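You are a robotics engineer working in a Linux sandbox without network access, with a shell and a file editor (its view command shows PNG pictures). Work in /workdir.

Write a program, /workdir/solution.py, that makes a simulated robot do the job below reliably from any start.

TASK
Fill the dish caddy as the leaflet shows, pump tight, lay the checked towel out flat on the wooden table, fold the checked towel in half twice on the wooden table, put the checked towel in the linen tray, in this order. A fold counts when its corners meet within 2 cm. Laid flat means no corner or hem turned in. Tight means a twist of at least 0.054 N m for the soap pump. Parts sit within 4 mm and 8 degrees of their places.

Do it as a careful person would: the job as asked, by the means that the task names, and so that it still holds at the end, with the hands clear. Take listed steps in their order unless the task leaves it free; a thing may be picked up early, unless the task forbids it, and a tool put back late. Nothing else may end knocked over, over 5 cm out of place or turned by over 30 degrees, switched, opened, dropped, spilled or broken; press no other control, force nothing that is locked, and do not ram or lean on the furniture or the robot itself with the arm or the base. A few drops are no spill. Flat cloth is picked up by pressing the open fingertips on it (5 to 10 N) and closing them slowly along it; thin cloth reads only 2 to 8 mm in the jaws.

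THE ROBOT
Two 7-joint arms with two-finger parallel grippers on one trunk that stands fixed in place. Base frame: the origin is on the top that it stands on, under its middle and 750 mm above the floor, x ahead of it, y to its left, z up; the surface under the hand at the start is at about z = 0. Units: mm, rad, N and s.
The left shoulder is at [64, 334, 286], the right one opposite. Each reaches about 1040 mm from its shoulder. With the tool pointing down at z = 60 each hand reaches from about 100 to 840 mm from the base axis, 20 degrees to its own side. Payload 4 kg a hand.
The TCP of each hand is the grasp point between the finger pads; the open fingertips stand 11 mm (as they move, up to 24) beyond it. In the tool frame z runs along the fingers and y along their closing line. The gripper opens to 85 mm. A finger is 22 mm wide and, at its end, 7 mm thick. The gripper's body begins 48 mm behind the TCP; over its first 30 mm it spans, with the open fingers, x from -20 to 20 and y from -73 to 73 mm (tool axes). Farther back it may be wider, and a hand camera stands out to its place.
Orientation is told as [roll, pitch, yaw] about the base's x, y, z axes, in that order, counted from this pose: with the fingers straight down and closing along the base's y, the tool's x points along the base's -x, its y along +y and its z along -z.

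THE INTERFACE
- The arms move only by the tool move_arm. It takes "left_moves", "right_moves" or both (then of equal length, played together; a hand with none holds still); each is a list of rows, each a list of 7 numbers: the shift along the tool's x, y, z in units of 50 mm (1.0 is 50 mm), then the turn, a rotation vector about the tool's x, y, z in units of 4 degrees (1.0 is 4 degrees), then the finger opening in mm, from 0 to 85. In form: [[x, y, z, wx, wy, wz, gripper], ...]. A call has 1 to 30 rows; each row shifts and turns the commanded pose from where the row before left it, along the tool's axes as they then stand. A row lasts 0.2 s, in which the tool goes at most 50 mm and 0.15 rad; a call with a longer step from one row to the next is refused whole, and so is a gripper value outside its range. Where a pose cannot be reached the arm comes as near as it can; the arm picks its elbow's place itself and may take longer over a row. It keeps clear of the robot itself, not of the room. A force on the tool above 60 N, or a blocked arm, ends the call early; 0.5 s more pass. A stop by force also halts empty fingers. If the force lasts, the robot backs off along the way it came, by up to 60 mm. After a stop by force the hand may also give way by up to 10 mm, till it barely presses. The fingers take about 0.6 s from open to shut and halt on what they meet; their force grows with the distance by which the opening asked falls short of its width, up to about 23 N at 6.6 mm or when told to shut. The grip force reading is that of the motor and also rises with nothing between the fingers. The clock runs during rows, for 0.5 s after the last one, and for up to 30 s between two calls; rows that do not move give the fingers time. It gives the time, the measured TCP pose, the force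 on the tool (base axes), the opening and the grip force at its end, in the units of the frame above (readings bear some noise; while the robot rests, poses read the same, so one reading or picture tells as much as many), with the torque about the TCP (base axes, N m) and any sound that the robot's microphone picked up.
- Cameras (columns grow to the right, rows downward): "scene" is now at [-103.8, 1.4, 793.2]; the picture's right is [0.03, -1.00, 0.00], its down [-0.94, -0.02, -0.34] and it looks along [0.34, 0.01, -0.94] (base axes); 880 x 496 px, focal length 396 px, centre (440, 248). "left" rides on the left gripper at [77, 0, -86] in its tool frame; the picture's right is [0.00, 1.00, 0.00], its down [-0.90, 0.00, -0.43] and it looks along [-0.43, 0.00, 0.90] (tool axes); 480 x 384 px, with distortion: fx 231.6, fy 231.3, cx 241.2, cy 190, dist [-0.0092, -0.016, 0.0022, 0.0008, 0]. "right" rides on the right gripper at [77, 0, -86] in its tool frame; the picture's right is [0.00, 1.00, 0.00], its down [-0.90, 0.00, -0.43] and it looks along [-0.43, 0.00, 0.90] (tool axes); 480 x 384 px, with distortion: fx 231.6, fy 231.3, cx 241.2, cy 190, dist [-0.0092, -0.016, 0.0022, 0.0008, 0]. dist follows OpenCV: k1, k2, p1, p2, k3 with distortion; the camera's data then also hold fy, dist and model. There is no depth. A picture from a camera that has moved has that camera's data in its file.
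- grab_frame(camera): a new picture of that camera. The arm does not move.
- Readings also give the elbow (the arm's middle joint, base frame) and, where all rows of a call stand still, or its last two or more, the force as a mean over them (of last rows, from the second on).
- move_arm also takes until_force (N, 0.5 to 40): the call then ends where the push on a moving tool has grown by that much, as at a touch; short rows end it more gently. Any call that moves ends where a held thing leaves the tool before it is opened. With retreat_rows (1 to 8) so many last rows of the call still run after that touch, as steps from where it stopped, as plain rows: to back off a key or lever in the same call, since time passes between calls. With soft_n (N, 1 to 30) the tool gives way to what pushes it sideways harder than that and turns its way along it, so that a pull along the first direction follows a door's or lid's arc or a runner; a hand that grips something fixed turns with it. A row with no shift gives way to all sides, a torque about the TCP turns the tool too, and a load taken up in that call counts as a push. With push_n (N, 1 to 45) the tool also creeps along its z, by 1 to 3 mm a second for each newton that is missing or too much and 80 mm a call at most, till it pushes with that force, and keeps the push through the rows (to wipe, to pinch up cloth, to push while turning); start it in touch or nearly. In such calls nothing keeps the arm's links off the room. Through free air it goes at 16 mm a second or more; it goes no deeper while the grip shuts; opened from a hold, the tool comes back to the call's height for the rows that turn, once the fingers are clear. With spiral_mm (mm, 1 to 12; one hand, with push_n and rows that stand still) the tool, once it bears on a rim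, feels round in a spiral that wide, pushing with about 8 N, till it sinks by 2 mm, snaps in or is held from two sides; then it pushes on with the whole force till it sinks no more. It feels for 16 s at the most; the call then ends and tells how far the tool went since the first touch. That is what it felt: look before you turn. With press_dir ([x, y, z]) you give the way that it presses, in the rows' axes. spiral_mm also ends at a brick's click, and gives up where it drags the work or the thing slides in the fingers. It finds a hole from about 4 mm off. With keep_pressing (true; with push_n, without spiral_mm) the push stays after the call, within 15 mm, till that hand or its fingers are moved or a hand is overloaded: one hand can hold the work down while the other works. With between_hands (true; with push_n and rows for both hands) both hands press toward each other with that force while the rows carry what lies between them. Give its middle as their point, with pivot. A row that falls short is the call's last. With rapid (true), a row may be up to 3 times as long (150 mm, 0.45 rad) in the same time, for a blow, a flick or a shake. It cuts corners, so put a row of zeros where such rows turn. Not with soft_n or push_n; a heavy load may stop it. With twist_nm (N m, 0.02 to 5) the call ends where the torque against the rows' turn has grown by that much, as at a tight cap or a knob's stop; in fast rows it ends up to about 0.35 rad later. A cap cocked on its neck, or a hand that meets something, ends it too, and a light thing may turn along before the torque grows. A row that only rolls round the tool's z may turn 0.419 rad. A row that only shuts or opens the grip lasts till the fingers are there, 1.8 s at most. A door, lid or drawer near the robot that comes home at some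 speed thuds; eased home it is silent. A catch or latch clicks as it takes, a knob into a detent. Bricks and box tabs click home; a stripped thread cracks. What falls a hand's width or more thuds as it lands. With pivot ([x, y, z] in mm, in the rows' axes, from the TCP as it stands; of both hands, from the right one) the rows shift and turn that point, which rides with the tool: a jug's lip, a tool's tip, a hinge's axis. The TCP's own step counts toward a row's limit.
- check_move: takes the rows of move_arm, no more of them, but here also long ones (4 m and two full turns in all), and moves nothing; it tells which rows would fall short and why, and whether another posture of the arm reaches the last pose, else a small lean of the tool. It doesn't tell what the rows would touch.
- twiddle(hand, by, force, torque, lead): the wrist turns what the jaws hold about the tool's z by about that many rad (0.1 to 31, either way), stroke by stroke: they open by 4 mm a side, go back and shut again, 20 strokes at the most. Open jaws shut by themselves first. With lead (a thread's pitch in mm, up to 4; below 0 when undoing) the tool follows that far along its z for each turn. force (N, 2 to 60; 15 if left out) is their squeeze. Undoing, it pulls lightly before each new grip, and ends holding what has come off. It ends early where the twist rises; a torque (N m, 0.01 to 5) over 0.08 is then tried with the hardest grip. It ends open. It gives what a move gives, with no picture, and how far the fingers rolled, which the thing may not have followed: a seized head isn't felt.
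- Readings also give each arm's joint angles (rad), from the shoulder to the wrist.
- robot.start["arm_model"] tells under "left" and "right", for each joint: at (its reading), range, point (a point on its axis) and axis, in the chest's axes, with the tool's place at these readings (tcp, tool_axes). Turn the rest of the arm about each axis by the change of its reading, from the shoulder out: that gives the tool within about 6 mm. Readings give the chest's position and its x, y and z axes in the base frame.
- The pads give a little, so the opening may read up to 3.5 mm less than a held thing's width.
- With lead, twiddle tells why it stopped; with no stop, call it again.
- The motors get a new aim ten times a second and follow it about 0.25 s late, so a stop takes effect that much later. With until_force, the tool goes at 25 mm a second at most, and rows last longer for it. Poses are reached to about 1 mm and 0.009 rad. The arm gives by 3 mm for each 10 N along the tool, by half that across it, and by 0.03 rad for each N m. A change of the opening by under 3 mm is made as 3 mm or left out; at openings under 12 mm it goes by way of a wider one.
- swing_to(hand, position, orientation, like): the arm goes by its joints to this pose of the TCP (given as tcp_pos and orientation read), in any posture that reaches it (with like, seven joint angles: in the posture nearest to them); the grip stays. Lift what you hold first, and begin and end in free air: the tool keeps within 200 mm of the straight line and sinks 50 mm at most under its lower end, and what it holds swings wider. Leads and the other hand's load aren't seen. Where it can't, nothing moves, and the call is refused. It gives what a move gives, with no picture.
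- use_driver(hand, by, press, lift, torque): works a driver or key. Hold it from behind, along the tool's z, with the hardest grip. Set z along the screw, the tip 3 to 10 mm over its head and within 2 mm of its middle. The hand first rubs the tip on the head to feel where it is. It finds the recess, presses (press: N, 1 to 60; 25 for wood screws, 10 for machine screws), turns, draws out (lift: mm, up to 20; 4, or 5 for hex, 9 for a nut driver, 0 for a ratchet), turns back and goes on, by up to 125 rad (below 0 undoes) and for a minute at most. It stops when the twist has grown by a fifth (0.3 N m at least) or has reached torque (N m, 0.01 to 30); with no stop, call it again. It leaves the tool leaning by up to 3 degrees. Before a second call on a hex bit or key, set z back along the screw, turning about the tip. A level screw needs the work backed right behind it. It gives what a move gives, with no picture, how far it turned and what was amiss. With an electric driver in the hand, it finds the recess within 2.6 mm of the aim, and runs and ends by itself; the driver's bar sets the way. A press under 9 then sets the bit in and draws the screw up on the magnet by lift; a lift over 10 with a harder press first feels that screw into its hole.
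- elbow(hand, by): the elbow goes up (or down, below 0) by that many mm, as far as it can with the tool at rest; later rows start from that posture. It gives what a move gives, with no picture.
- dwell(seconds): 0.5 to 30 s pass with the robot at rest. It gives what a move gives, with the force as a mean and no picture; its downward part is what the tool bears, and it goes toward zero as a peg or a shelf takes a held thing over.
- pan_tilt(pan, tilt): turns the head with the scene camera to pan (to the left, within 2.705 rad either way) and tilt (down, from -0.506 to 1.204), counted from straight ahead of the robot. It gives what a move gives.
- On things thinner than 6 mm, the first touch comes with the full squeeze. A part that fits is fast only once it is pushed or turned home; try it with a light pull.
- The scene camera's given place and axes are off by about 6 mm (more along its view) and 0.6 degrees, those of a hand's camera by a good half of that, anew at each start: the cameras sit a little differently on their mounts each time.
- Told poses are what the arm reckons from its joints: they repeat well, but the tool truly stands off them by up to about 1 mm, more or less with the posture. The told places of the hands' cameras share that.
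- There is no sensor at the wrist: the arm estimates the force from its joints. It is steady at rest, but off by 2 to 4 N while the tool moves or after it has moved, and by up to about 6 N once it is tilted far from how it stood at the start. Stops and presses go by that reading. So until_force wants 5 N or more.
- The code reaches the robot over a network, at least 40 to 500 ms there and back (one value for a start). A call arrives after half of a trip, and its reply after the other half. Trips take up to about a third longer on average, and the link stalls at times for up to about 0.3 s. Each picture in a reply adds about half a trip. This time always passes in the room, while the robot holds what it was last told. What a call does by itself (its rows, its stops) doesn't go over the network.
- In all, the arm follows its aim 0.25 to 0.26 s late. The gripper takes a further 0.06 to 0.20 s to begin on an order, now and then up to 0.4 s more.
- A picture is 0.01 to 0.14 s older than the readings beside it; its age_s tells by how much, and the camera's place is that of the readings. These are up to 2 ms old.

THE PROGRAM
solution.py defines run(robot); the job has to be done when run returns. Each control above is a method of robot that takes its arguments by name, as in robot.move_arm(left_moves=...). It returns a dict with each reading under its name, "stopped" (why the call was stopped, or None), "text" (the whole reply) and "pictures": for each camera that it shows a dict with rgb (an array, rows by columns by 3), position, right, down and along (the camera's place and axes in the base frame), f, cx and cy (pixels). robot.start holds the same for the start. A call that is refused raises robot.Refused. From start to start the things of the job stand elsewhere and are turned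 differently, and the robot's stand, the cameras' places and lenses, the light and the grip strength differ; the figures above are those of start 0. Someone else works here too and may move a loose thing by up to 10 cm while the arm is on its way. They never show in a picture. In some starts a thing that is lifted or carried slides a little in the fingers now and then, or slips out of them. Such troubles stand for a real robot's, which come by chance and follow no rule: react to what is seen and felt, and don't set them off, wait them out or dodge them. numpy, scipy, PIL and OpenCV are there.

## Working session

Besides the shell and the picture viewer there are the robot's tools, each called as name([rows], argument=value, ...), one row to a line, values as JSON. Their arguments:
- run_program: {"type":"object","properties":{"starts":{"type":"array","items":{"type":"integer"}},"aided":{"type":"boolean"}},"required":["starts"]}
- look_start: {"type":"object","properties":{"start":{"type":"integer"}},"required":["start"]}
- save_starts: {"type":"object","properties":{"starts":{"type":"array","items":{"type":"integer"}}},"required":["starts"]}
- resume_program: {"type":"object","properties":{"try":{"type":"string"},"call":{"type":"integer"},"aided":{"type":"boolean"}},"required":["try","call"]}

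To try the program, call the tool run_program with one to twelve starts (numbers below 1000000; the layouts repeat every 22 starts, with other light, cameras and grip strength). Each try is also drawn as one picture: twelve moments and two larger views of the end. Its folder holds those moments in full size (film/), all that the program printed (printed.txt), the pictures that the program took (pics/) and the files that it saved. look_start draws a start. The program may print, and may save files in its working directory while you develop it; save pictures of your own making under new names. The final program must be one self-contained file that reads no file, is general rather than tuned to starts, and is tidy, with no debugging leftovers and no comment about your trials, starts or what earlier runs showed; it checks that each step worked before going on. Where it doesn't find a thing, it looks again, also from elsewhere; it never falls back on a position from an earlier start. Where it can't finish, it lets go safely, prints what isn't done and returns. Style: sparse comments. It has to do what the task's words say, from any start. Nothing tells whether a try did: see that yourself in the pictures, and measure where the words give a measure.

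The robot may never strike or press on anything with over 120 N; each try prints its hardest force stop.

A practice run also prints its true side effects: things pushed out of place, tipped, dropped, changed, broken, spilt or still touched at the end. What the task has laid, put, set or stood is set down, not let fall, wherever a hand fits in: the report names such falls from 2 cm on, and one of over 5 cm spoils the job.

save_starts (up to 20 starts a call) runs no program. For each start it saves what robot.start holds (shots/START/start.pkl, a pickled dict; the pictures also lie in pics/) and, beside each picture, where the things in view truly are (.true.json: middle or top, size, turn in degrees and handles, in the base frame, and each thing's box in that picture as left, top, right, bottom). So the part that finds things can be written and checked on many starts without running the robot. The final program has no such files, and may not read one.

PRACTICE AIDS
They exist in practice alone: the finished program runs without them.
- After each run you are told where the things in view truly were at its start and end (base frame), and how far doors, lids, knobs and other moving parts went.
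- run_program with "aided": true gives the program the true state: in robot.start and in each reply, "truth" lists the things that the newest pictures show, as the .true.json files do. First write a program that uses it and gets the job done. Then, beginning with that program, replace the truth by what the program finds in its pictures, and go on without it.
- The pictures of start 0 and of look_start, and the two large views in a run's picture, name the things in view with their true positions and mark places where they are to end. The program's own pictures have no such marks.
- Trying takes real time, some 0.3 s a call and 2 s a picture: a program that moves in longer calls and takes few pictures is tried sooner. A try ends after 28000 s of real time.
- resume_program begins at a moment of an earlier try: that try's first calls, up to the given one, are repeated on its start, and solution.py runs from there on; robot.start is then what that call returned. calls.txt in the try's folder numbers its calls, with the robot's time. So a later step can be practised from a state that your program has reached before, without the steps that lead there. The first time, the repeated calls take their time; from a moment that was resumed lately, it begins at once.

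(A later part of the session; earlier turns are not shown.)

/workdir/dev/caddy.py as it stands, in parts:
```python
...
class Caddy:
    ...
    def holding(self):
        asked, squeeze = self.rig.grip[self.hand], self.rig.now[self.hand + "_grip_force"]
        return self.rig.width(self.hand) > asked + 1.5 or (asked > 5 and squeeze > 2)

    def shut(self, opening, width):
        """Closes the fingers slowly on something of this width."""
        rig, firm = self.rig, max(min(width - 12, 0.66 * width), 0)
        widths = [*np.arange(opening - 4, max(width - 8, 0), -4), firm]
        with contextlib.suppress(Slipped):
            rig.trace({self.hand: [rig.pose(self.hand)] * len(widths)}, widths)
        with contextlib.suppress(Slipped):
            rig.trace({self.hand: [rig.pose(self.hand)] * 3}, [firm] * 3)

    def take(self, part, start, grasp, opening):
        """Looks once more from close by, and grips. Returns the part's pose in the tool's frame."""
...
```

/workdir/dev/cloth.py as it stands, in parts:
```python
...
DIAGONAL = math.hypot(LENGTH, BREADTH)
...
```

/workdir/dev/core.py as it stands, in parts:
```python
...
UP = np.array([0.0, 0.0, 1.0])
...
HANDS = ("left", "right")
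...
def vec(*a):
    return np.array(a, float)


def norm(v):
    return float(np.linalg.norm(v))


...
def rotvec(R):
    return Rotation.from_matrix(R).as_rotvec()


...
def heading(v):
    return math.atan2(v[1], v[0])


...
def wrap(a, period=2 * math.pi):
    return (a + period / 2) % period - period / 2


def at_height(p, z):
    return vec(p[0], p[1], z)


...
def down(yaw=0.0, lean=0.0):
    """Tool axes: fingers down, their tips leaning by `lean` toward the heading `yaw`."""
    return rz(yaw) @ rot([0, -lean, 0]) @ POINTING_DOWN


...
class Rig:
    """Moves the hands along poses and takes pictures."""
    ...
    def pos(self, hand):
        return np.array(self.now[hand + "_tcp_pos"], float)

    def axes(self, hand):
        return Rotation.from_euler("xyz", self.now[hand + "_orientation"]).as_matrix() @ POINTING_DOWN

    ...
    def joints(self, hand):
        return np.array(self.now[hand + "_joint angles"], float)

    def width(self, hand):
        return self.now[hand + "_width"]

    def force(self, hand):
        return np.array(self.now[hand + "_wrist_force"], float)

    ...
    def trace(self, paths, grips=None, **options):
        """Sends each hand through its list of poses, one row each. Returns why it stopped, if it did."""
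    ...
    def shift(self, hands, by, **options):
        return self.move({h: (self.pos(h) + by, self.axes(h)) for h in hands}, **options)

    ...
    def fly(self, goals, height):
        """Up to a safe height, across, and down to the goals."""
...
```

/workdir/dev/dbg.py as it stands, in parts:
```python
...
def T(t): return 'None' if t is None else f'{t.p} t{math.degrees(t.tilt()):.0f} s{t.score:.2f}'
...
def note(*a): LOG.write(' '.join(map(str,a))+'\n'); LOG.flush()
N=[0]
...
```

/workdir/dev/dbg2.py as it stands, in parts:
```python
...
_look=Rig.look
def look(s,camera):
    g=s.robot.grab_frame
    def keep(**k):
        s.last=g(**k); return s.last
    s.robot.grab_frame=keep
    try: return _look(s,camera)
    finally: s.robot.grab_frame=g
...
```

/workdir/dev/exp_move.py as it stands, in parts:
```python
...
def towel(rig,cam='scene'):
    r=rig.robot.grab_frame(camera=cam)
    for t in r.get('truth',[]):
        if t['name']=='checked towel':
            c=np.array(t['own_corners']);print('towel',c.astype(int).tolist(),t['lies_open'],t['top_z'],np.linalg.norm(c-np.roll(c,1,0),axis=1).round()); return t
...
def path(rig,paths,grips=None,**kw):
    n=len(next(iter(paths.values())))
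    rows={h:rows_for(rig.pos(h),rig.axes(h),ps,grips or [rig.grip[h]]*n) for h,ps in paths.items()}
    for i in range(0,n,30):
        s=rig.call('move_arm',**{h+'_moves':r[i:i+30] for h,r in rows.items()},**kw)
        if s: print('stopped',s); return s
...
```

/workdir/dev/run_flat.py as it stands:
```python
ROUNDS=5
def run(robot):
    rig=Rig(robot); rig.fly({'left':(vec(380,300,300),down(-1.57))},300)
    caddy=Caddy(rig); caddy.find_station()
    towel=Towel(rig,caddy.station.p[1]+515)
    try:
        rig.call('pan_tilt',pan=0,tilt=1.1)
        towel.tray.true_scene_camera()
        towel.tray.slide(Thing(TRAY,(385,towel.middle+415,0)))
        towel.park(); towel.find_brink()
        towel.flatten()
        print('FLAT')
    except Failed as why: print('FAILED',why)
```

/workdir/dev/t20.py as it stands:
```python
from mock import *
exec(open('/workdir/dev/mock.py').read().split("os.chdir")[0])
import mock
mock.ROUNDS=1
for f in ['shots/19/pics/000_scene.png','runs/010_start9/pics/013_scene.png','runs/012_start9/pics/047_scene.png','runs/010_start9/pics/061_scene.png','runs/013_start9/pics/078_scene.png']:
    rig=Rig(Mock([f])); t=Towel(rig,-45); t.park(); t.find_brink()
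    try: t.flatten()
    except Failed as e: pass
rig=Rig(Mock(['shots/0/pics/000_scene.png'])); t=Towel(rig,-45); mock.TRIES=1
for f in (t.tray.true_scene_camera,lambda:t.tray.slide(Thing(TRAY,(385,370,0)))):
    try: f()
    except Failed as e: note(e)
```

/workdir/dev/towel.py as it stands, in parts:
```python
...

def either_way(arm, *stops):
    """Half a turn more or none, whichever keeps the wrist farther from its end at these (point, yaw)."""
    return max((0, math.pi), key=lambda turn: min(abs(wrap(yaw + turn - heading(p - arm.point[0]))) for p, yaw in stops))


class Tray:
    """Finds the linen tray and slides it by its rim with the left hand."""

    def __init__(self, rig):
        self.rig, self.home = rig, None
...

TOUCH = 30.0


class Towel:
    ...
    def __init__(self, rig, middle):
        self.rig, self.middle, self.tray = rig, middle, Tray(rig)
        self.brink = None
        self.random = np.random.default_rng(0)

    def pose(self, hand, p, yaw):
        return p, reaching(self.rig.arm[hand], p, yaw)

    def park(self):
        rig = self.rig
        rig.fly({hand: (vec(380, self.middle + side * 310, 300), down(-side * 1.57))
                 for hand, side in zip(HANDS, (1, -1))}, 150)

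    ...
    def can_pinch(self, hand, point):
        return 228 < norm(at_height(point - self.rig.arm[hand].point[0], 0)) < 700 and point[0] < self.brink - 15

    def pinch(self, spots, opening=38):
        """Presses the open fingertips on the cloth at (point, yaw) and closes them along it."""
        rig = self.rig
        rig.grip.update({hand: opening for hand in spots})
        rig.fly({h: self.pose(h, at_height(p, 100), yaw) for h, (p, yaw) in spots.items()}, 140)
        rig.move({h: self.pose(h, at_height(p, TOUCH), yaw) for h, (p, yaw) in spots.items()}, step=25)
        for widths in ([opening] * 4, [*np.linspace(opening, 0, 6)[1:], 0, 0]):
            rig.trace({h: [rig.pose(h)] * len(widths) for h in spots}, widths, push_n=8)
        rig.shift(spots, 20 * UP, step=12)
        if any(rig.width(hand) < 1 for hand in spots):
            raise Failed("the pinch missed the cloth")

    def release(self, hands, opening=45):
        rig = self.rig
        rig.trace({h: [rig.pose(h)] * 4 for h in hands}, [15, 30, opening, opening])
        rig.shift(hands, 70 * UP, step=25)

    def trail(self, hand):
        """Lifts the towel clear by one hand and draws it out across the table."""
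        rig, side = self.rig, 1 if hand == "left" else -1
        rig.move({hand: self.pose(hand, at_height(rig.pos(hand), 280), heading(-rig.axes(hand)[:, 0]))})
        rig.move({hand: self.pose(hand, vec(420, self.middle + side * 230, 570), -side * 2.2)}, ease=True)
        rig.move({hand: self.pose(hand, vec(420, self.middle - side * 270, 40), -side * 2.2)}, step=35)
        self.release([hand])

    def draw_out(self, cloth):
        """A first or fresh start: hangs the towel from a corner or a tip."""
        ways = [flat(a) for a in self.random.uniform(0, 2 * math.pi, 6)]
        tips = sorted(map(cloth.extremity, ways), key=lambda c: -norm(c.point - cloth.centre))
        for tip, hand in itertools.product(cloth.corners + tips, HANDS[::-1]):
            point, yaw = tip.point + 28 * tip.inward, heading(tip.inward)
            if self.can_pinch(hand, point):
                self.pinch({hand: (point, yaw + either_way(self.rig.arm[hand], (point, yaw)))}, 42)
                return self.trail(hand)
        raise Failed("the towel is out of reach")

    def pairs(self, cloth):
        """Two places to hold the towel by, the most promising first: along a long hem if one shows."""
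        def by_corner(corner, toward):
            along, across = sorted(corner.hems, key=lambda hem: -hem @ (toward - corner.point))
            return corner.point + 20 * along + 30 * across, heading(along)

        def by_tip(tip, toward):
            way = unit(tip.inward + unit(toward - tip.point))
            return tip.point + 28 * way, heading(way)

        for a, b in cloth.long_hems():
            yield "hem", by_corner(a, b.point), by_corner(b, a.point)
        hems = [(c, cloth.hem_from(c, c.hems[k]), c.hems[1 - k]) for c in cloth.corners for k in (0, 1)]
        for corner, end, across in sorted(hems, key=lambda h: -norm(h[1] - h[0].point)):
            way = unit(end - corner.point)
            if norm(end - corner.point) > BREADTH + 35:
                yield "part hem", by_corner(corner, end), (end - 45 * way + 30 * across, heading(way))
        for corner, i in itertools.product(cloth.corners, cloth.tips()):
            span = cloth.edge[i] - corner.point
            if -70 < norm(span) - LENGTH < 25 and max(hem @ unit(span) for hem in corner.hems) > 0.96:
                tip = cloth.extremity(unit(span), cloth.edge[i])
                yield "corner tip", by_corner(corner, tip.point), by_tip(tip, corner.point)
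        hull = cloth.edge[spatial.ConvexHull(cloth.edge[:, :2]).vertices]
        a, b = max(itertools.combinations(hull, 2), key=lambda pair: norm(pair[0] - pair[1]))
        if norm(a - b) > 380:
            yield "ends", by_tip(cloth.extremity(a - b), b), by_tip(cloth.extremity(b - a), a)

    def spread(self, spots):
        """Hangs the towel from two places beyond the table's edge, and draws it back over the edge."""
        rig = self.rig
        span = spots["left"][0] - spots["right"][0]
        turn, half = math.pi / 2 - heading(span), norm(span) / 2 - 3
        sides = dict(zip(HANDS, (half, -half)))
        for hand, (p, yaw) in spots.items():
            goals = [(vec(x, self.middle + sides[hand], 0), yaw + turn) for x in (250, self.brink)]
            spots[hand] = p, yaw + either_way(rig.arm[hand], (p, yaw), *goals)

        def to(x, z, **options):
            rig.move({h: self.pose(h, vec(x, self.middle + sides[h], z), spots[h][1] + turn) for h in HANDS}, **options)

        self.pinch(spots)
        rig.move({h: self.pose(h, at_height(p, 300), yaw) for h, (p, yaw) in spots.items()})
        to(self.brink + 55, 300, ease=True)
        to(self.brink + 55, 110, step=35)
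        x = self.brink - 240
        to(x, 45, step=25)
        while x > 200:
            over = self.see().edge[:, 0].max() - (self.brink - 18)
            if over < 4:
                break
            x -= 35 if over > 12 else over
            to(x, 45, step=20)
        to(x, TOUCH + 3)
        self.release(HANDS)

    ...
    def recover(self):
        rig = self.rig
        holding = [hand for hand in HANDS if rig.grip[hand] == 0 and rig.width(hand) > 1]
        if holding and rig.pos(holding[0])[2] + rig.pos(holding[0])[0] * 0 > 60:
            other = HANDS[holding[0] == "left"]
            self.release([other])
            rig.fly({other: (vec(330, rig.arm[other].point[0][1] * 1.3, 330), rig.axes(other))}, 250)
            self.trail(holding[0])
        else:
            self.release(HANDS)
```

run_program(starts=[0,3,11,19], aided=true)

```text
start 0: the program ran to its end; ended at 289 s after 124 calls; force stops 0; side effects: towel tray was pushed out of place; picture: runs/033_start0/film.png
truly, at the start (base frame, mm): drip cup middle [484.0, -642.0, 23.0], turned -109.0 degrees; palm brush middle [516.0, -540.0, 41.0], turned -167.0 degrees; dish sponge middle [353.0, -680.0, 32.0], turned -57.0 degrees; soap flask middle [346.0, -587.0, 57.0], turned 87.0 degrees; soap pump middle [433.0, -488.0, 20.0], turned -148.0 degrees; checked towel middle [363.0, -236.0, 21.0], its own corners [[432.0, -297.0, 1.0], [440.0, -201.0, 21.0], [220.0, -204.0, 1.0], [291.0, -288.0, 1.0]], 20% lying open; wooden table top [165.0, -230.0, 0.0], turned -90.0 degrees; towel tray top [382.0, 102.0, 4.0], turned 89.0 degrees; linen tray middle [382.0, 102.0, 14.0], turned 89.0 degrees; caddy board middle [365.0, -560.0, 35.0], turned 90.0 degrees; dish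 caddy middle [260.0, -560.0, 22.0], turned 90.0 degrees
truly, at the end (base frame, mm): palm brush middle [516.0, -540.0, 41.0], turned -167.0 degrees; soap flask middle [346.0, -587.0, 57.0], turned 87.0 degrees; soap pump middle [433.0, -488.0, 20.0], turned -148.0 degrees; checked towel middle [391.0, -41.0, 11.0], its own corners [[267.0, 165.0, 3.0], [515.0, 9.0, 11.0], [236.0, -259.0, 1.0], [540.0, -194.0, 1.0]], 40% lying open; wooden table top [165.0, -230.0, 0.0], turned -90.0 degrees; towel tray top [399.0, 369.0, 4.0], turned 90.0 degrees; linen tray middle [399.0, 369.0, 14.0], turned 90.0 degrees; caddy board middle [365.0, -560.0, 35.0], turned 90.0 degrees

start 3: the program ran to its end; ended at 197 s after 95 calls; force stops 0; side effects: towel tray was pushed out of place; picture: runs/033_start3/film.png
truly, at the start (base frame, mm): drip cup middle [534.0, -581.0, 21.0], turned 169.0 degrees; palm brush middle [490.0, -471.0, 41.0], turned 161.0 degrees; dish sponge middle [383.0, -666.0, 34.0], turned -89.0 degrees; soap flask middle [347.0, -552.0, 57.0], turned -79.0 degrees; soap pump middle [364.0, -459.0, 20.0], turned -35.0 degrees; checked towel middle [300.0, -263.0, 20.0], its own corners [[348.0, -368.0, 1.0], [397.0, -266.0, 5.0], [168.0, -212.0, 1.0], [266.0, -254.0, 15.0]], 23% lying open; wooden table top [165.0, -230.0, 0.0], turned -90.0 degrees; towel tray top [306.0, 130.0, 4.0], turned 64.0 degrees; caddy leaflet middle [38.0, -662.0, 133.0], turned 101.0 degrees; dish caddy middle [260.0, -560.0, 22.0], turned 90.0 degrees; caddy board middle [365.0, -560.0, 35.0], turned 90.0 degrees; linen tray middle [306.0, 130.0, 14.0], turned 64.0 degrees
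truly, at the end (base frame, mm): drip cup middle [534.0, -581.0, 21.0], turned 169.0 degrees; palm brush middle [490.0, -471.0, 41.0], turned 161.0 degrees; dish sponge middle [383.0, -666.0, 34.0], turned -89.0 degrees; soap flask middle [347.0, -552.0, 57.0], turned -79.0 degrees; soap pump middle [364.0, -459.0, 20.0], turned -35.0 degrees; checked towel middle [391.0, -198.0, 4.0], its own corners [[604.0, -272.0, -67.0], [523.0, -174.0, 1.0], [130.0, -244.0, 9.0], [414.0, -292.0, 1.0]], 35% lying open; wooden table top [165.0, -230.0, 0.0], turned -90.0 degrees; towel tray top [361.0, 362.0, 4.0], turned 89.0 degrees; dish caddy middle [260.0, -560.0, 22.0], turned 90.0 degrees; caddy board middle [365.0, -560.0, 35.0], turned 90.0 degrees

start 11: the program ran to its end; ended at 147 s after 73 calls; force stops 0; side effects: towel tray was pushed out of place; towel tray is still touched; green towel is still touched; picture: runs/033_start11/film.png
truly, at the start (base frame, mm): drip cup middle [479.0, -603.0, 23.0], turned 180.0 degrees; palm brush middle [345.0, -615.0, 41.0], turned -147.0 degrees; dish sponge middle [404.0, -515.0, 34.0], turned -14.0 degrees; soap flask middle [511.0, -534.0, 57.0], turned 172.0 degrees; soap pump middle [377.0, -395.0, 14.0], turned -90.0 degrees; checked towel middle [279.0, -154.0, 19.0], its own corners [[296.0, -255.0, 1.0], [351.0, -168.0, 1.0], [151.0, -86.0, 1.0], [312.0, -149.0, 51.0]], 22% lying open; wooden table top [165.0, -180.0, 0.0], turned -90.0 degrees; towel tray top [301.0, 183.0, 4.0], turned 98.0 degrees; caddy board middle [365.0, -510.0, 35.0], turned 90.0 degrees; dish caddy middle [260.0, -510.0, 22.0], turned 90.0 degrees; linen tray middle [301.0, 183.0, 14.0], turned 98.0 degrees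; caddy leaflet middle [51.0, -620.0, 133.0], turned 91.0 degrees
truly, at the end (base frame, mm): drip cup middle [479.0, -603.0, 23.0], turned 180.0 degrees; dish sponge middle [404.0, -515.0, 34.0], turned -14.0 degrees; soap flask middle [511.0, -534.0, 57.0], turned 172.0 degrees; soap pump middle [377.0, -395.0, 14.0], turned -90.0 degrees; checked towel middle [375.0, 132.0, 13.0], its own corners [[422.0, 244.0, 1.0], [426.0, 269.0, 1.0], [457.0, -49.0, 1.0], [357.0, -81.0, 19.0]], 29% lying open; wooden table top [165.0, -180.0, 0.0], turned -90.0 degrees; towel tray top [408.0, 410.0, 4.0], turned 91.0 degrees; linen tray middle [408.0, 410.0, 14.0], turned 91.0 degrees; dish caddy middle [260.0, -510.0, 22.0], turned 90.0 degrees; caddy board middle [365.0, -510.0, 35.0], turned 90.0 degrees

start 19: the program ran to its end; ended at 166 s after 86 calls; force stops 0; side effects: towel tray was pushed out of place; picture: runs/033_start19/film.png
truly, at the start (base frame, mm): drip cup middle [522.0, -608.0, 23.0], turned -4.0 degrees; palm brush middle [443.0, -554.0, 41.0], turned -73.0 degrees; dish sponge middle [421.0, -676.0, 33.0], turned 145.0 degrees; soap flask middle [435.0, -387.0, 23.0], turned 18.0 degrees; soap pump middle [360.0, -456.0, 12.0], turned 174.0 degrees; checked towel middle [243.0, -218.0, 19.0], its own corners [[282.0, -324.0, 1.0], [339.0, -228.0, 6.0], [109.0, -164.0, 1.0], [119.0, -182.0, 2.0]], 24% lying open; wooden table top [165.0, -230.0, 0.0], turned -90.0 degrees; towel tray top [370.0, 95.0, 4.0], turned 81.0 degrees; caddy board middle [365.0, -560.0, 35.0], turned 90.0 degrees; dish caddy middle [260.0, -560.0, 22.0], turned 90.0 degrees; linen tray middle [370.0, 95.0, 14.0], turned 81.0 degrees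; caddy leaflet middle [77.0, -668.0, 133.0], turned 86.0 degrees
truly, at the end (base frame, mm): drip cup middle [522.0, -608.0, 23.0], turned -4.0 degrees; palm brush middle [443.0, -554.0, 41.0], turned -73.0 degrees; dish sponge middle [421.0, -676.0, 33.0], turned 145.0 degrees; soap flask middle [435.0, -387.0, 23.0], turned 18.0 degrees; soap pump middle [360.0, -456.0, 12.0], turned 174.0 degrees; checked towel middle [363.0, 128.0, 15.0], its own corners [[402.0, 233.0, 6.0], [411.0, 204.0, 2.0], [386.0, -41.0, 9.0], [379.0, -79.0, 1.0]], 25% lying open; wooden table top [165.0, -230.0, 0.0], turned -90.0 degrees; towel tray top [387.0, 376.0, 4.0], turned 90.0 degrees; linen tray middle [387.0, 376.0, 14.0], turned 90.0 degrees
```

```bash
cd /workdir; for d in runs/033*; do echo == $d; grep -v -e ^tray -e ^scene -e ^station -e ^brink $d/log.txt | cut -c1-260; done
```

```text
== runs/033_start0
see #47 t88 area 0.22 [] TRUE [[432, -297, 1], [440, -201, 21], [220, -204, 1], [291, -288, 1]] 0.2 67.0
>> draw out
pinch #53 r[ 478.1 -320. ] y138 w2.1/23.0
>> towel: the right hand fell short of its goal
see #67 t139 area 0.33 [([428, -201], 0.93)] TRUE [[436, 203, 18], [448, 85, 4], [429, -205, 3], [452, -123, 23]] 0.3 38.0
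>> ends
>> towel: the left hand fell short of its goal
see #76 t175 area 0.33 [([428, -201], 0.93)] TRUE [[437, 201, 18], [448, 85, 4], [429, -205, 3], [453, -123, 23]] 0.3 38.0
>> ends
pinch #82 l[442.3 232.1] y84 w3.3/22.9 r[ 429.9 -172.6] y267 w2.4/23.2
see #87 t206 area 0.35 [] TRUE [[322, 128, 40], [533, 46, 17], [324, -277, 32], [600, -148, -9]] 0.39 42.0
see #89 t208 area 0.36 [([563, -149], 0.94)] TRUE [[289, 128, 38], [497, 44, 17], [288, -276, 33], [565, -150, 1]] 0.4 41.0
see #91 t210 area 0.33 [([527, -151], 0.95)] TRUE [[253, 128, 36], [461, 42, 17], [253, -277, 33], [527, -153, 1]] 0.39 41.0
see #97 t222 area 0.44 [([525, -149], 0.94)] TRUE [[218, 147, 5], [459, 42, 16], [272, -277, 21], [527, -151, 1]] 0.41 41.0
>> ends
pinch #103 l[261.8 157.5] y102 w1.5/22.4 r[ 273.1 -247.7] y275 w3.3/22.6
see #108 t253 area 0.24 [([570, -187], 0.95)] TRUE [[305, 140, 1], [550, 24, 12], [328, -268, 31], [570, -189, 1]] 0.36 48.0
see #110 t255 area 0.24 [([533, -188], 0.95)] TRUE [[271, 140, 1], [514, 24, 12], [292, -269, 31], [534, -190, 1]] 0.36 48.0
see #116 t267 area 0.29 [([532, -186], 0.95)] TRUE [[265, 156, 1], [512, 22, 12], [239, -260, 1], [533, -189, 1]] 0.39 49.0
>> draw out
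>> towel: the pinch missed the cloth
>> FAILED the towel could not be laid flat
== runs/033_start11
see #46 t83 area 0.24 [] TRUE [[296, -255, 1], [351, -168, 1], [151, -86, 1], [312, -149, 51]] 0.22 57.0
>> draw out
pinch #52 r[ 333.5 -267. ] y120 w6.1/19.5
>> towel: the right hand fell short of its goal
see #66 t127 area 0.33 [([456, -44], 0.77)] TRUE [[417, 254, 1], [423, 282, 1], [460, -48, 1], [349, -95, 9]] 0.31 59.0
>> ends
>> towel: stopped in row 1 (left hand): the held thing left the tool; the commanded pose is now the measured one
>> FAILED stopped in row 2 (left hand): the held thing left the tool; the commanded pose is now the measured one
== runs/033_start19
see #48 t80 area 0.28 [] TRUE [[282, -324, 1], [339, -228, 6], [109, -164, 1], [119, -182, 2]] 0.24 60.0
>> draw out
pinch #54 r[ 309.5 -326. ] y100 w3.6/21.5
>> towel: the right hand fell short of its goal
see #68 t123 area 0.29 [] TRUE [[402, 233, 6], [411, 204, 2], [386, -41, 9], [379, -79, 1]] 0.25 58.0
>> draw out
>> towel: the right hand fell short of its goal
see #73 t136 area 0.29 [] TRUE [[402, 233, 6], [411, 204, 2], [386, -41, 9], [379, -79, 1]] 0.25 58.0
>> draw out
>> towel: the right hand fell short of its goal
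see #78 t147 area 0.29 [] TRUE [[402, 233, 6], [411, 204, 2], [386, -41, 9], [379, -79, 1]] 0.25 58.0
>> draw out
>> towel: the right hand fell short of its goal
see #83 t158 area 0.29 [] TRUE [[402, 233, 6], [411, 204, 2], [386, -41, 9], [379, -79, 1]] 0.25 58.0
>> draw out
>> towel: the right hand fell short of its goal
>> FAILED the towel could not be laid flat
== runs/033_start3
see #46 t78 area 0.27 [] TRUE [[348, -368, 1], [397, -266, 5], [168, -212, 1], [266, -254, 15]] 0.23 60.0
>> draw out
pinch #52 r[ 384.5 -361.9] y158 w3.6/29.2
>> towel: the right hand fell short of its goal
see #66 t122 area 0.43 [] TRUE [[397, 238, 18], [399, 45, 16], [447, -153, 1], [346, -108, 1]] 0.35 53.0
>> ends
  #68 t130 elbow {'hand': 'right', 'by': 101.26} r[ 447.6 -123.   138.8] F[ 0.5 -0.9  1. ] w37.5/0.1 
pinch #73 l[366.9 237.7] y112 w31.2/20.4 r[ 448.9 -122.3] y271 w2.7/41.6
see #78 t166 area 0.10 [] TRUE [[592, -282, -220], [586, -181, -98], [317, -256, 31], [566, -302, 1]] 0.2 35.0
see #80 t167 area 0.14 [] TRUE [[606, -273, -191], [582, -184, -63], [282, -255, 30], [529, -301, 1]] 0.23 33.0
see #82 t168 area 0.16 [] TRUE [[595, -286, -152], [588, -183, -26], [244, -255, 32], [491, -299, 1]] 0.27 34.0
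see #84 t169 area 0.17 [] TRUE [[606, -282, -112], [567, -180, 1], [209, -255, 33], [455, -295, 1]] 0.3 34.0
see #91 t186 area 0.37 [] TRUE [[604, -272, -67], [523, -174, 1], [130, -244, 9], [414, -292, 1]] 0.35 30.0
>> draw out
>> towel: the left hand fell short of its goal
>> FAILED the left hand fell short of its goal
```

```bash
cd /workdir; cat > dev/sm.py <<'E'
import cv2,glob,sys,os,numpy as np
# sm.py run [first call] [cols] [scale]: montage of scene pictures of the work area
ims=[];first=int(sys.argv[2]) if len(sys.argv)>2 else 44;cols=int(sys.argv[3]) if len(sys.argv)>3 else 5;sc=float(sys.argv[4]) if len(sys.argv)>4 else 1
for d in sorted(sum([glob.glob(f'/workdir/runs/{r}*') for r in sys.argv[1].split(',')],[])):
    for f in sorted(glob.glob(d+'/pics/*scene.png')):
        if int(os.path.basename(f)[:3])<first: continue
        im=cv2.resize(cv2.imread(f)[110:350,290:630],None,fx=sc,fy=sc,interpolation=cv2.INTER_AREA if sc<1 else cv2.INTER_CUBIC); cv2.putText(im,d.split('start')[1]+' #'+os.path.basename(f)[:3],(4,14),0,.45,(0,255,255),1); ims.append(im)
while len(ims)%cols: ims.append(ims[0]*0)
cv2.imwrite('/workdir/out/a.png',np.vstack([np.hstack(ims[i:i+cols]) for i in range(0,len(ims),cols)]))
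E
python3 dev/sm.py 033 46 6 0.9; sed -n '50,66p' runs/033_start0/calls.txt | cut -c1-250
```

```text
50 93.5 s move_arm
51 95.0 s move_arm
52 102.5 s move_arm
53 104.1 s move_arm
54 106.0 s move_arm
55 108.8 s move_arm
56 113.5 s move_arm
57 115.6 s move_arm
58 116.9 s move_arm
59 119.1 s move_arm
60 121.0 s move_arm
61 125.4 s move_arm
62 130.3 s move_arm
63 132.4 s move_arm
64 133.7 s move_arm
65 134.6 s move_arm
66 138.9 s move_arm
```

View /workdir/out/a.png

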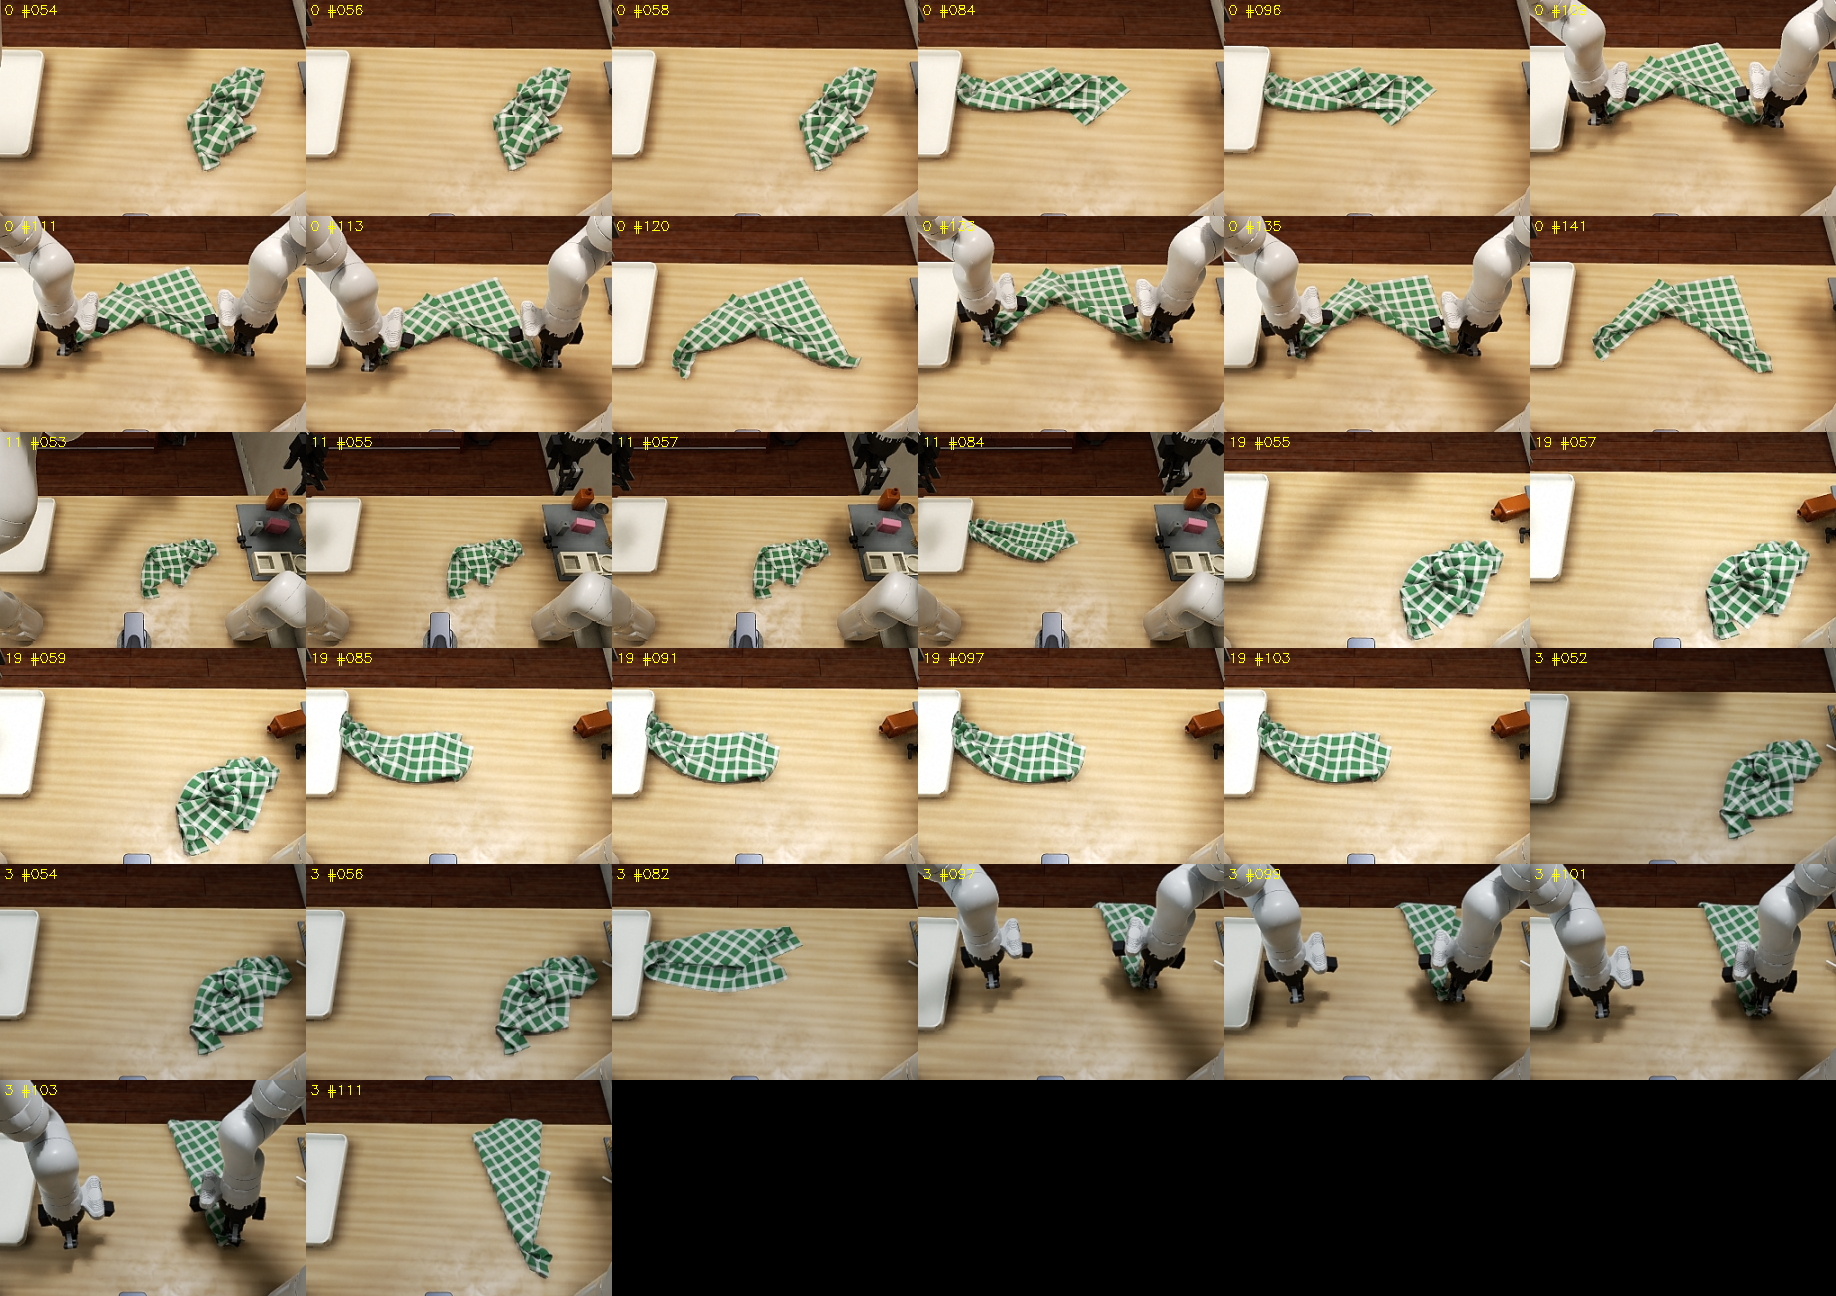

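```bash
cd /workdir; python3 - <<'E'
s=open('dev/towel.py').read()
def rep(a,b):
    global s
    assert a in s,a
    s=s.replace(a,b)
rep('''def either_way(arm, *stops):
    """Half a turn more or none, whichever keeps the wrist farther from its end at these (point, yaw)."""
    return max((0, math.pi), key=lambda turn: min(abs(wrap(yaw + turn - heading(p - arm.point[0]))) for p, yaw in stops))
''','''def either_way(arm, *stops):
    """Half a turn more or none: it keeps the wrist off its end through these (point, yaw), the camera outward."""
    def merit(turn):
        angles = np.unwrap([(yaw + turn - heading(p - arm.point[0])) % (2 * math.pi) for p, yaw in stops])
        outward = math.sin(stops[-1][1] + turn) * arm.point[0][1] < 0
        return min(angles.min(), 2 * math.pi - angles.max(), 0.45) + 0.1 * outward

    return max((0, math.pi), key=merit)
''')
rep("self.brink = None\n","self.brink = self.last = None\n")
rep("vec(380, self.middle + side * 310, 300)","vec(370, self.middle + side * 460, 290)")
rep('''        return 228 < norm(at_height(point - self.rig.arm[hand].point[0], 0)) < 700 and point[0] < self.brink - 15
''','''        return (215 < norm(at_height(point - self.rig.arm[hand].point[0], 0)) < 710 and norm(point[:2]) > 130 and
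                point[0] < self.brink - 12 and -375 < point[1] - self.middle < 270)
''')
rep("if any(rig.width(hand) < 1 for hand in spots):","if not all(1 < rig.width(hand) < 14 for hand in spots):")
rep('''        rig.trace({h: [rig.pose(h)] * 4 for h in hands}, [15, 30, opening, opening])
        rig.shift(hands, 70 * UP, step=25)
''','''        with contextlib.suppress(Slipped):
            rig.trace({h: [rig.pose(h)] * 4 for h in hands}, [15, 30, opening, opening])
        rig.grip.update({hand: opening for hand in hands})
        with contextlib.suppress(Slipped):
            rig.shift(hands, 70 * UP, step=25)
''')
rep('''vec(420, self.middle + side * 230, 570), -side * 2.2)}, ease=True)
        rig.move({hand: self.pose(hand, vec(420, self.middle - side * 270, 40), -side * 2.2)}, step=35)
''','''vec(450, self.middle + side * 260, 570), -side * 2.2)}, ease=True)
        rig.move({hand: self.pose(hand, vec(380, self.middle - side * 210, 45), -side * 2.2)}, step=40)
        self.last = rig.pos(hand)
''')
rep('''        tips = sorted(map(cloth.extremity, ways), key=lambda c: -norm(c.point - cloth.centre))
        for tip, hand in itertools.product(cloth.corners + tips, HANDS[::-1]):
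            point, yaw = tip.point + 28 * tip.inward, heading(tip.inward)
            if self.can_pinch(hand, point):
                self.pinch({hand: (point, yaw + either_way(self.rig.arm[hand], (point, yaw)))}, 42)
                return self.trail(hand)
''','''        away = cloth.centre if self.last is None else self.last
        for tip in cloth.corners + sorted(map(cloth.extremity, ways), key=lambda c: -norm(c.point - away)):
            point, yaw = tip.point + 28 * tip.inward, heading(tip.inward)
            for hand in HANDS[::1 if point[1] > 0 else -1]:
                if self.can_pinch(hand, point):
                    self.pinch({hand: (point, yaw + either_way(self.rig.arm[hand], (point, yaw)))}, 42)
                    return self.trail(hand)
''')
rep("uniform(0, 2 * math.pi, 6)","uniform(0, 2 * math.pi, 10)")
rep("if norm(a - b) > 380:","if norm(a - b) > 400:")
a=s.index("        span = spots[\"left\"]"); b=s.index("        to(self.brink + 55, 300, ease=True)")
s=s[:a]+'''        span = spots["left"][0] - spots["right"][0]
        turn, half, sides = math.pi / 2 - heading(span), norm(span) / 2 - 5, dict(zip(HANDS, (1, -1)))
        for hand, (p, yaw) in spots.items():
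            goals = [(vec(x, self.middle + sides[hand] * half, 0), yaw + turn) for x in (self.brink, 250)]
            spots[hand] = p, yaw + either_way(rig.arm[hand], (p, yaw), *goals)

        def to(x, z, **options):
            return rig.move({h: self.pose(h, vec(x, self.middle + sides[h] * half, z), spots[h][1] + turn)
                             for h in HANDS}, **options)

        self.pinch(spots)
        rig.move({h: self.pose(h, at_height(p, 200), yaw) for h, (p, yaw) in spots.items()})
        to(450, 340, ease=True)
        half = DIAGONAL / 2
        to(450, 340, step=4, until_force=6)
        half = (rig.pos("left") - rig.pos("right"))[1] / 2 - 5
        note('stretched',norm(span),half*2+10,rig.force('left'),rig.force('right'),rig.width('left'),rig.width('right'))
'''+s[b:]
rep("if holding and rig.pos(holding[0])[2] + rig.pos(holding[0])[0] * 0 > 60:","if holding and rig.pos(holding[0])[2] > 70:")
rep("rig.fly({other: (vec(330, rig.arm[other].point[0][1] * 1.3, 330), rig.axes(other))}, 250)","self.park([other])")
rep('''    def park(self):
        rig = self.rig
        rig.fly({hand: (vec(370, self.middle + side * 460, 290), down(-side * 1.57))
                 for hand, side in zip(HANDS, (1, -1))}, 150)''','''    def park(self, hands=HANDS):
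        self.rig.fly({hand: (vec(370, self.middle + SIDE[hand] * 460, 290), down(-SIDE[hand] * 1.57))
                      for hand in hands}, 150)''')
rep('rig, side = self.rig, 1 if hand == "left" else -1','rig, side = self.rig, SIDE[hand]')
rep("turn, half, sides = math.pi / 2 - heading(span), norm(span) / 2 - 5, dict(zip(HANDS, (1, -1)))","turn, half = math.pi / 2 - heading(span), norm(span) / 2 - 5")
s=s.replace("sides[hand]","SIDE[hand]").replace("sides[h]","SIDE[h]")
rep("TOUCH = 30.0\n",'TOUCH = 30.0\nSIDE = {"left": 1, "right": -1}\n')
open('dev/towel.py','w').write(s)
s=open('dev/dbg2.py').read()
s+='''
_move=Rig.move
def move(s,goals,*a,**k):
    try: return _move(s,goals,*a,**k)
    except Failed as e:
        if 'fell short' in str(e): note('  SHORT #%d'%N[0],*[f'{h[0]} goal{p} at{s.pos(h)} dR{norm(rotvec(s.axes(h).T@R)):.2f} q{s.joints(h)}' for h,(p,R) in goals.items()],[l[:150] for l in s.now['text'].split('\\n') if ':' not in l[:32]])
        raise
Rig.move=move
'''
s=s.replace("def look(s,camera):\n","def look(s,camera):\n    pass\n")
open('dev/dbg2.py','w').write(s)
E
sed -i 's/ROUNDS=5/ROUNDS=6/' dev/run_flat.py; sh dev/mk.sh cloth.py towel.py dbg.py dbg2.py run_flat.py; cd dev; python3 t20.py; grep -v ^see ../out/log.txt | cut -c1-150
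```

```text
brink 580.0
>> draw out
pinch #11 r[ 319.6 -337. ] y101 w2.3/0.0
brink 572.0
>> draw out
pinch #27 r[ 265.1 -140.5] y123 w2.3/0.0
brink 574.0
>> part hem
pinch #43 l[336.   66.2] y-68 w2.3/0.3 r[ 456.1 -256.9] y110 w2.3/0.0
stretched 344.67593781887257 554.2 [0. 0. 0.] [0. 0. 0.] 2.3 2.3
brink 588.0
>> corner tip
pinch #71 l[562.  129.2] y-115 w2.3/0.3 r[ 400.1 -223.6] y55 w2.3/0.0
stretched 388.22049366607223 554.2 [0. 0. 0.] [0. 0. 0.] 2.3 2.3
brink 572.0
>> ends
pinch #101 l[533.3 143.6] y-135 w2.3/0.3 r[ 261.3 -150.3] y228 w2.3/0.0
stretched 400.41693151124014 554.2 [0. 0. 0.] [0. 0. 0.] 2.3 2.3
tray #114 [370.9  95.4  -0. ] 88.4 s0.48
scene [ 0.6  2.5 -8.5  2.8  1.3  1.2] right [0. 0. 0. 0. 0. 0.]
tray #122 [371.1  95.4  -0. ] 88.4 s0.75
the linen tray could not be moved
```

run_program(starts=[0,3,11,19], aided=true)

```text
start 0: the program ran to its end; ended at 303 s after 161 calls; force stops 0; side effects: towel tray was pushed out of place; picture: runs/034_start0/film.png
truly, at the start (base frame, mm): drip cup middle [484.0, -642.0, 23.0], turned -109.0 degrees; palm brush middle [516.0, -540.0, 41.0], turned -167.0 degrees; dish sponge middle [353.0, -680.0, 32.0], turned -57.0 degrees; soap flask middle [346.0, -587.0, 57.0], turned 87.0 degrees; soap pump middle [433.0, -488.0, 20.0], turned -148.0 degrees; checked towel middle [363.0, -236.0, 21.0], its own corners [[432.0, -297.0, 1.0], [440.0, -201.0, 21.0], [220.0, -204.0, 1.0], [291.0, -288.0, 1.0]], 20% lying open; wooden table top [165.0, -230.0, 0.0], turned -90.0 degrees; towel tray top [382.0, 102.0, 4.0], turned 89.0 degrees; linen tray middle [382.0, 102.0, 14.0], turned 89.0 degrees; caddy board middle [365.0, -560.0, 35.0], turned 90.0 degrees; dish caddy middle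 [260.0, -560.0, 22.0], turned 90.0 degrees
truly, at the end (base frame, mm): drip cup middle [484.0, -642.0, 23.0], turned -109.0 degrees; palm brush middle [516.0, -540.0, 41.0], turned -167.0 degrees; soap flask middle [346.0, -587.0, 57.0], turned 87.0 degrees; soap pump middle [433.0, -488.0, 20.0], turned -148.0 degrees; checked towel middle [370.0, -45.0, 1.0], its own corners [[529.0, 203.0, 1.0], [267.0, 198.0, 8.0], [258.0, -292.0, 8.0], [526.0, -289.0, 1.0]], 90% lying open; wooden table top [165.0, -230.0, 0.0], turned -90.0 degrees; towel tray top [386.0, 370.0, 4.0], turned 90.0 degrees; linen tray middle [386.0, 370.0, 14.0], turned 90.0 degrees; dish caddy middle [260.0, -560.0, 22.0], turned 90.0 degrees; caddy board middle [365.0, -560.0, 35.0], turned 90.0 degrees; caddy leaflet middle [35.0, -664.0, 133.0], turned 89.0 degrees

start 3: the program ran to its end; ended at 278 s after 143 calls; force stops 0; side effects: towel tray was pushed out of place; picture: runs/034_start3/film.png
truly, at the start (base frame, mm): drip cup middle [534.0, -581.0, 21.0], turned 169.0 degrees; palm brush middle [490.0, -471.0, 41.0], turned 161.0 degrees; dish sponge middle [383.0, -666.0, 34.0], turned -89.0 degrees; soap flask middle [347.0, -552.0, 57.0], turned -79.0 degrees; soap pump middle [364.0, -459.0, 20.0], turned -35.0 degrees; checked towel middle [300.0, -263.0, 20.0], its own corners [[348.0, -368.0, 1.0], [397.0, -266.0, 5.0], [168.0, -212.0, 1.0], [266.0, -254.0, 15.0]], 23% lying open; wooden table top [165.0, -230.0, 0.0], turned -90.0 degrees; towel tray top [306.0, 130.0, 4.0], turned 64.0 degrees; caddy leaflet middle [38.0, -662.0, 133.0], turned 101.0 degrees; dish caddy middle [260.0, -560.0, 22.0], turned 90.0 degrees; caddy board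 middle [365.0, -560.0, 35.0], turned 90.0 degrees; linen tray middle [306.0, 130.0, 14.0], turned 64.0 degrees
truly, at the end (base frame, mm): drip cup middle [534.0, -581.0, 21.0], turned 169.0 degrees; palm brush middle [490.0, -471.0, 41.0], turned 161.0 degrees; dish sponge middle [383.0, -666.0, 34.0], turned -89.0 degrees; soap flask middle [347.0, -552.0, 57.0], turned -79.0 degrees; soap pump middle [364.0, -459.0, 20.0], turned -35.0 degrees; checked towel middle [408.0, -13.0, 3.0], its own corners [[516.0, 245.0, 1.0], [345.0, 123.0, 28.0], [311.0, -248.0, 4.0], [580.0, -240.0, 2.0]], 79% lying open; wooden table top [165.0, -230.0, 0.0], turned -90.0 degrees; towel tray top [385.0, 371.0, 4.0], turned 90.0 degrees; linen tray middle [385.0, 371.0, 14.0], turned 90.0 degrees; dish caddy middle [260.0, -560.0, 22.0], turned 90.0 degrees; caddy board middle [365.0, -560.0, 35.0], turned 90.0 degrees

start 11: the program ran to its end; ended at 291 s after 160 calls; force stops 0; side effects: towel tray was pushed out of place; picture: runs/034_start11/film.png
truly, at the start (base frame, mm): drip cup middle [479.0, -603.0, 23.0], turned 180.0 degrees; palm brush middle [345.0, -615.0, 41.0], turned -147.0 degrees; dish sponge middle [404.0, -515.0, 34.0], turned -14.0 degrees; soap flask middle [511.0, -534.0, 57.0], turned 172.0 degrees; soap pump middle [377.0, -395.0, 14.0], turned -90.0 degrees; checked towel middle [279.0, -154.0, 19.0], its own corners [[296.0, -255.0, 1.0], [351.0, -168.0, 1.0], [151.0, -86.0, 1.0], [312.0, -149.0, 51.0]], 22% lying open; wooden table top [165.0, -180.0, 0.0], turned -90.0 degrees; towel tray top [301.0, 183.0, 4.0], turned 98.0 degrees; caddy board middle [365.0, -510.0, 35.0], turned 90.0 degrees; dish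 caddy middle [260.0, -510.0, 22.0], turned 90.0 degrees; linen tray middle [301.0, 183.0, 14.0], turned 98.0 degrees; caddy leaflet middle [51.0, -620.0, 133.0], turned 91.0 degrees
truly, at the end (base frame, mm): drip cup middle [479.0, -603.0, 23.0], turned 180.0 degrees; dish sponge middle [404.0, -515.0, 34.0], turned -14.0 degrees; soap flask middle [511.0, -534.0, 57.0], turned 172.0 degrees; soap pump middle [377.0, -395.0, 14.0], turned -90.0 degrees; checked towel middle [366.0, 6.0, 1.0], its own corners [[529.0, -239.0, 4.0], [262.0, -239.0, 3.0], [253.0, 248.0, 18.0], [506.0, 240.0, 10.0]], 89% lying open; wooden table top [165.0, -180.0, 0.0], turned -90.0 degrees; linen tray middle [384.0, 421.0, 14.0], turned 90.0 degrees; dish caddy middle [260.0, -510.0, 22.0], turned 90.0 degrees; caddy board middle [365.0, -510.0, 35.0], turned 90.0 degrees; caddy leaflet middle [51.0, -620.0, 133.0], turned 91.0 degrees

start 19: the program ran to its end; ended at 258 s after 136 calls; force stops 0; side effects: towel tray was pushed out of place; picture: runs/034_start19/film.png
truly, at the start (base frame, mm): drip cup middle [522.0, -608.0, 23.0], turned -4.0 degrees; palm brush middle [443.0, -554.0, 41.0], turned -73.0 degrees; dish sponge middle [421.0, -676.0, 33.0], turned 145.0 degrees; soap flask middle [435.0, -387.0, 23.0], turned 18.0 degrees; soap pump middle [360.0, -456.0, 12.0], turned 174.0 degrees; checked towel middle [243.0, -218.0, 19.0], its own corners [[282.0, -324.0, 1.0], [339.0, -228.0, 6.0], [109.0, -164.0, 1.0], [119.0, -182.0, 2.0]], 24% lying open; wooden table top [165.0, -230.0, 0.0], turned -90.0 degrees; towel tray top [370.0, 95.0, 4.0], turned 81.0 degrees; caddy board middle [365.0, -560.0, 35.0], turned 90.0 degrees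; dish caddy middle [260.0, -560.0, 22.0], turned 90.0 degrees; linen tray middle [370.0, 95.0, 14.0], turned 81.0 degrees; caddy leaflet middle [77.0, -668.0, 133.0], turned 86.0 degrees
truly, at the end (base frame, mm): drip cup middle [522.0, -608.0, 23.0], turned -4.0 degrees; palm brush middle [443.0, -554.0, 41.0], turned -73.0 degrees; dish sponge middle [421.0, -676.0, 33.0], turned 145.0 degrees; soap flask middle [435.0, -387.0, 23.0], turned 18.0 degrees; soap pump middle [360.0, -456.0, 12.0], turned 174.0 degrees; checked towel middle [407.0, -35.0, 10.0], its own corners [[397.0, 119.0, 1.0], [479.0, 224.0, 1.0], [422.0, -168.0, 1.0], [358.0, -316.0, 8.0]], 41% lying open; wooden table top [165.0, -230.0, 0.0], turned -90.0 degrees; caddy board middle [365.0, -560.0, 35.0], turned 90.0 degrees; dish caddy middle [260.0, -560.0, 22.0], turned 90.0 degrees; caddy leaflet middle [77.0, -668.0, 133.0], turned 86.0 degrees
```

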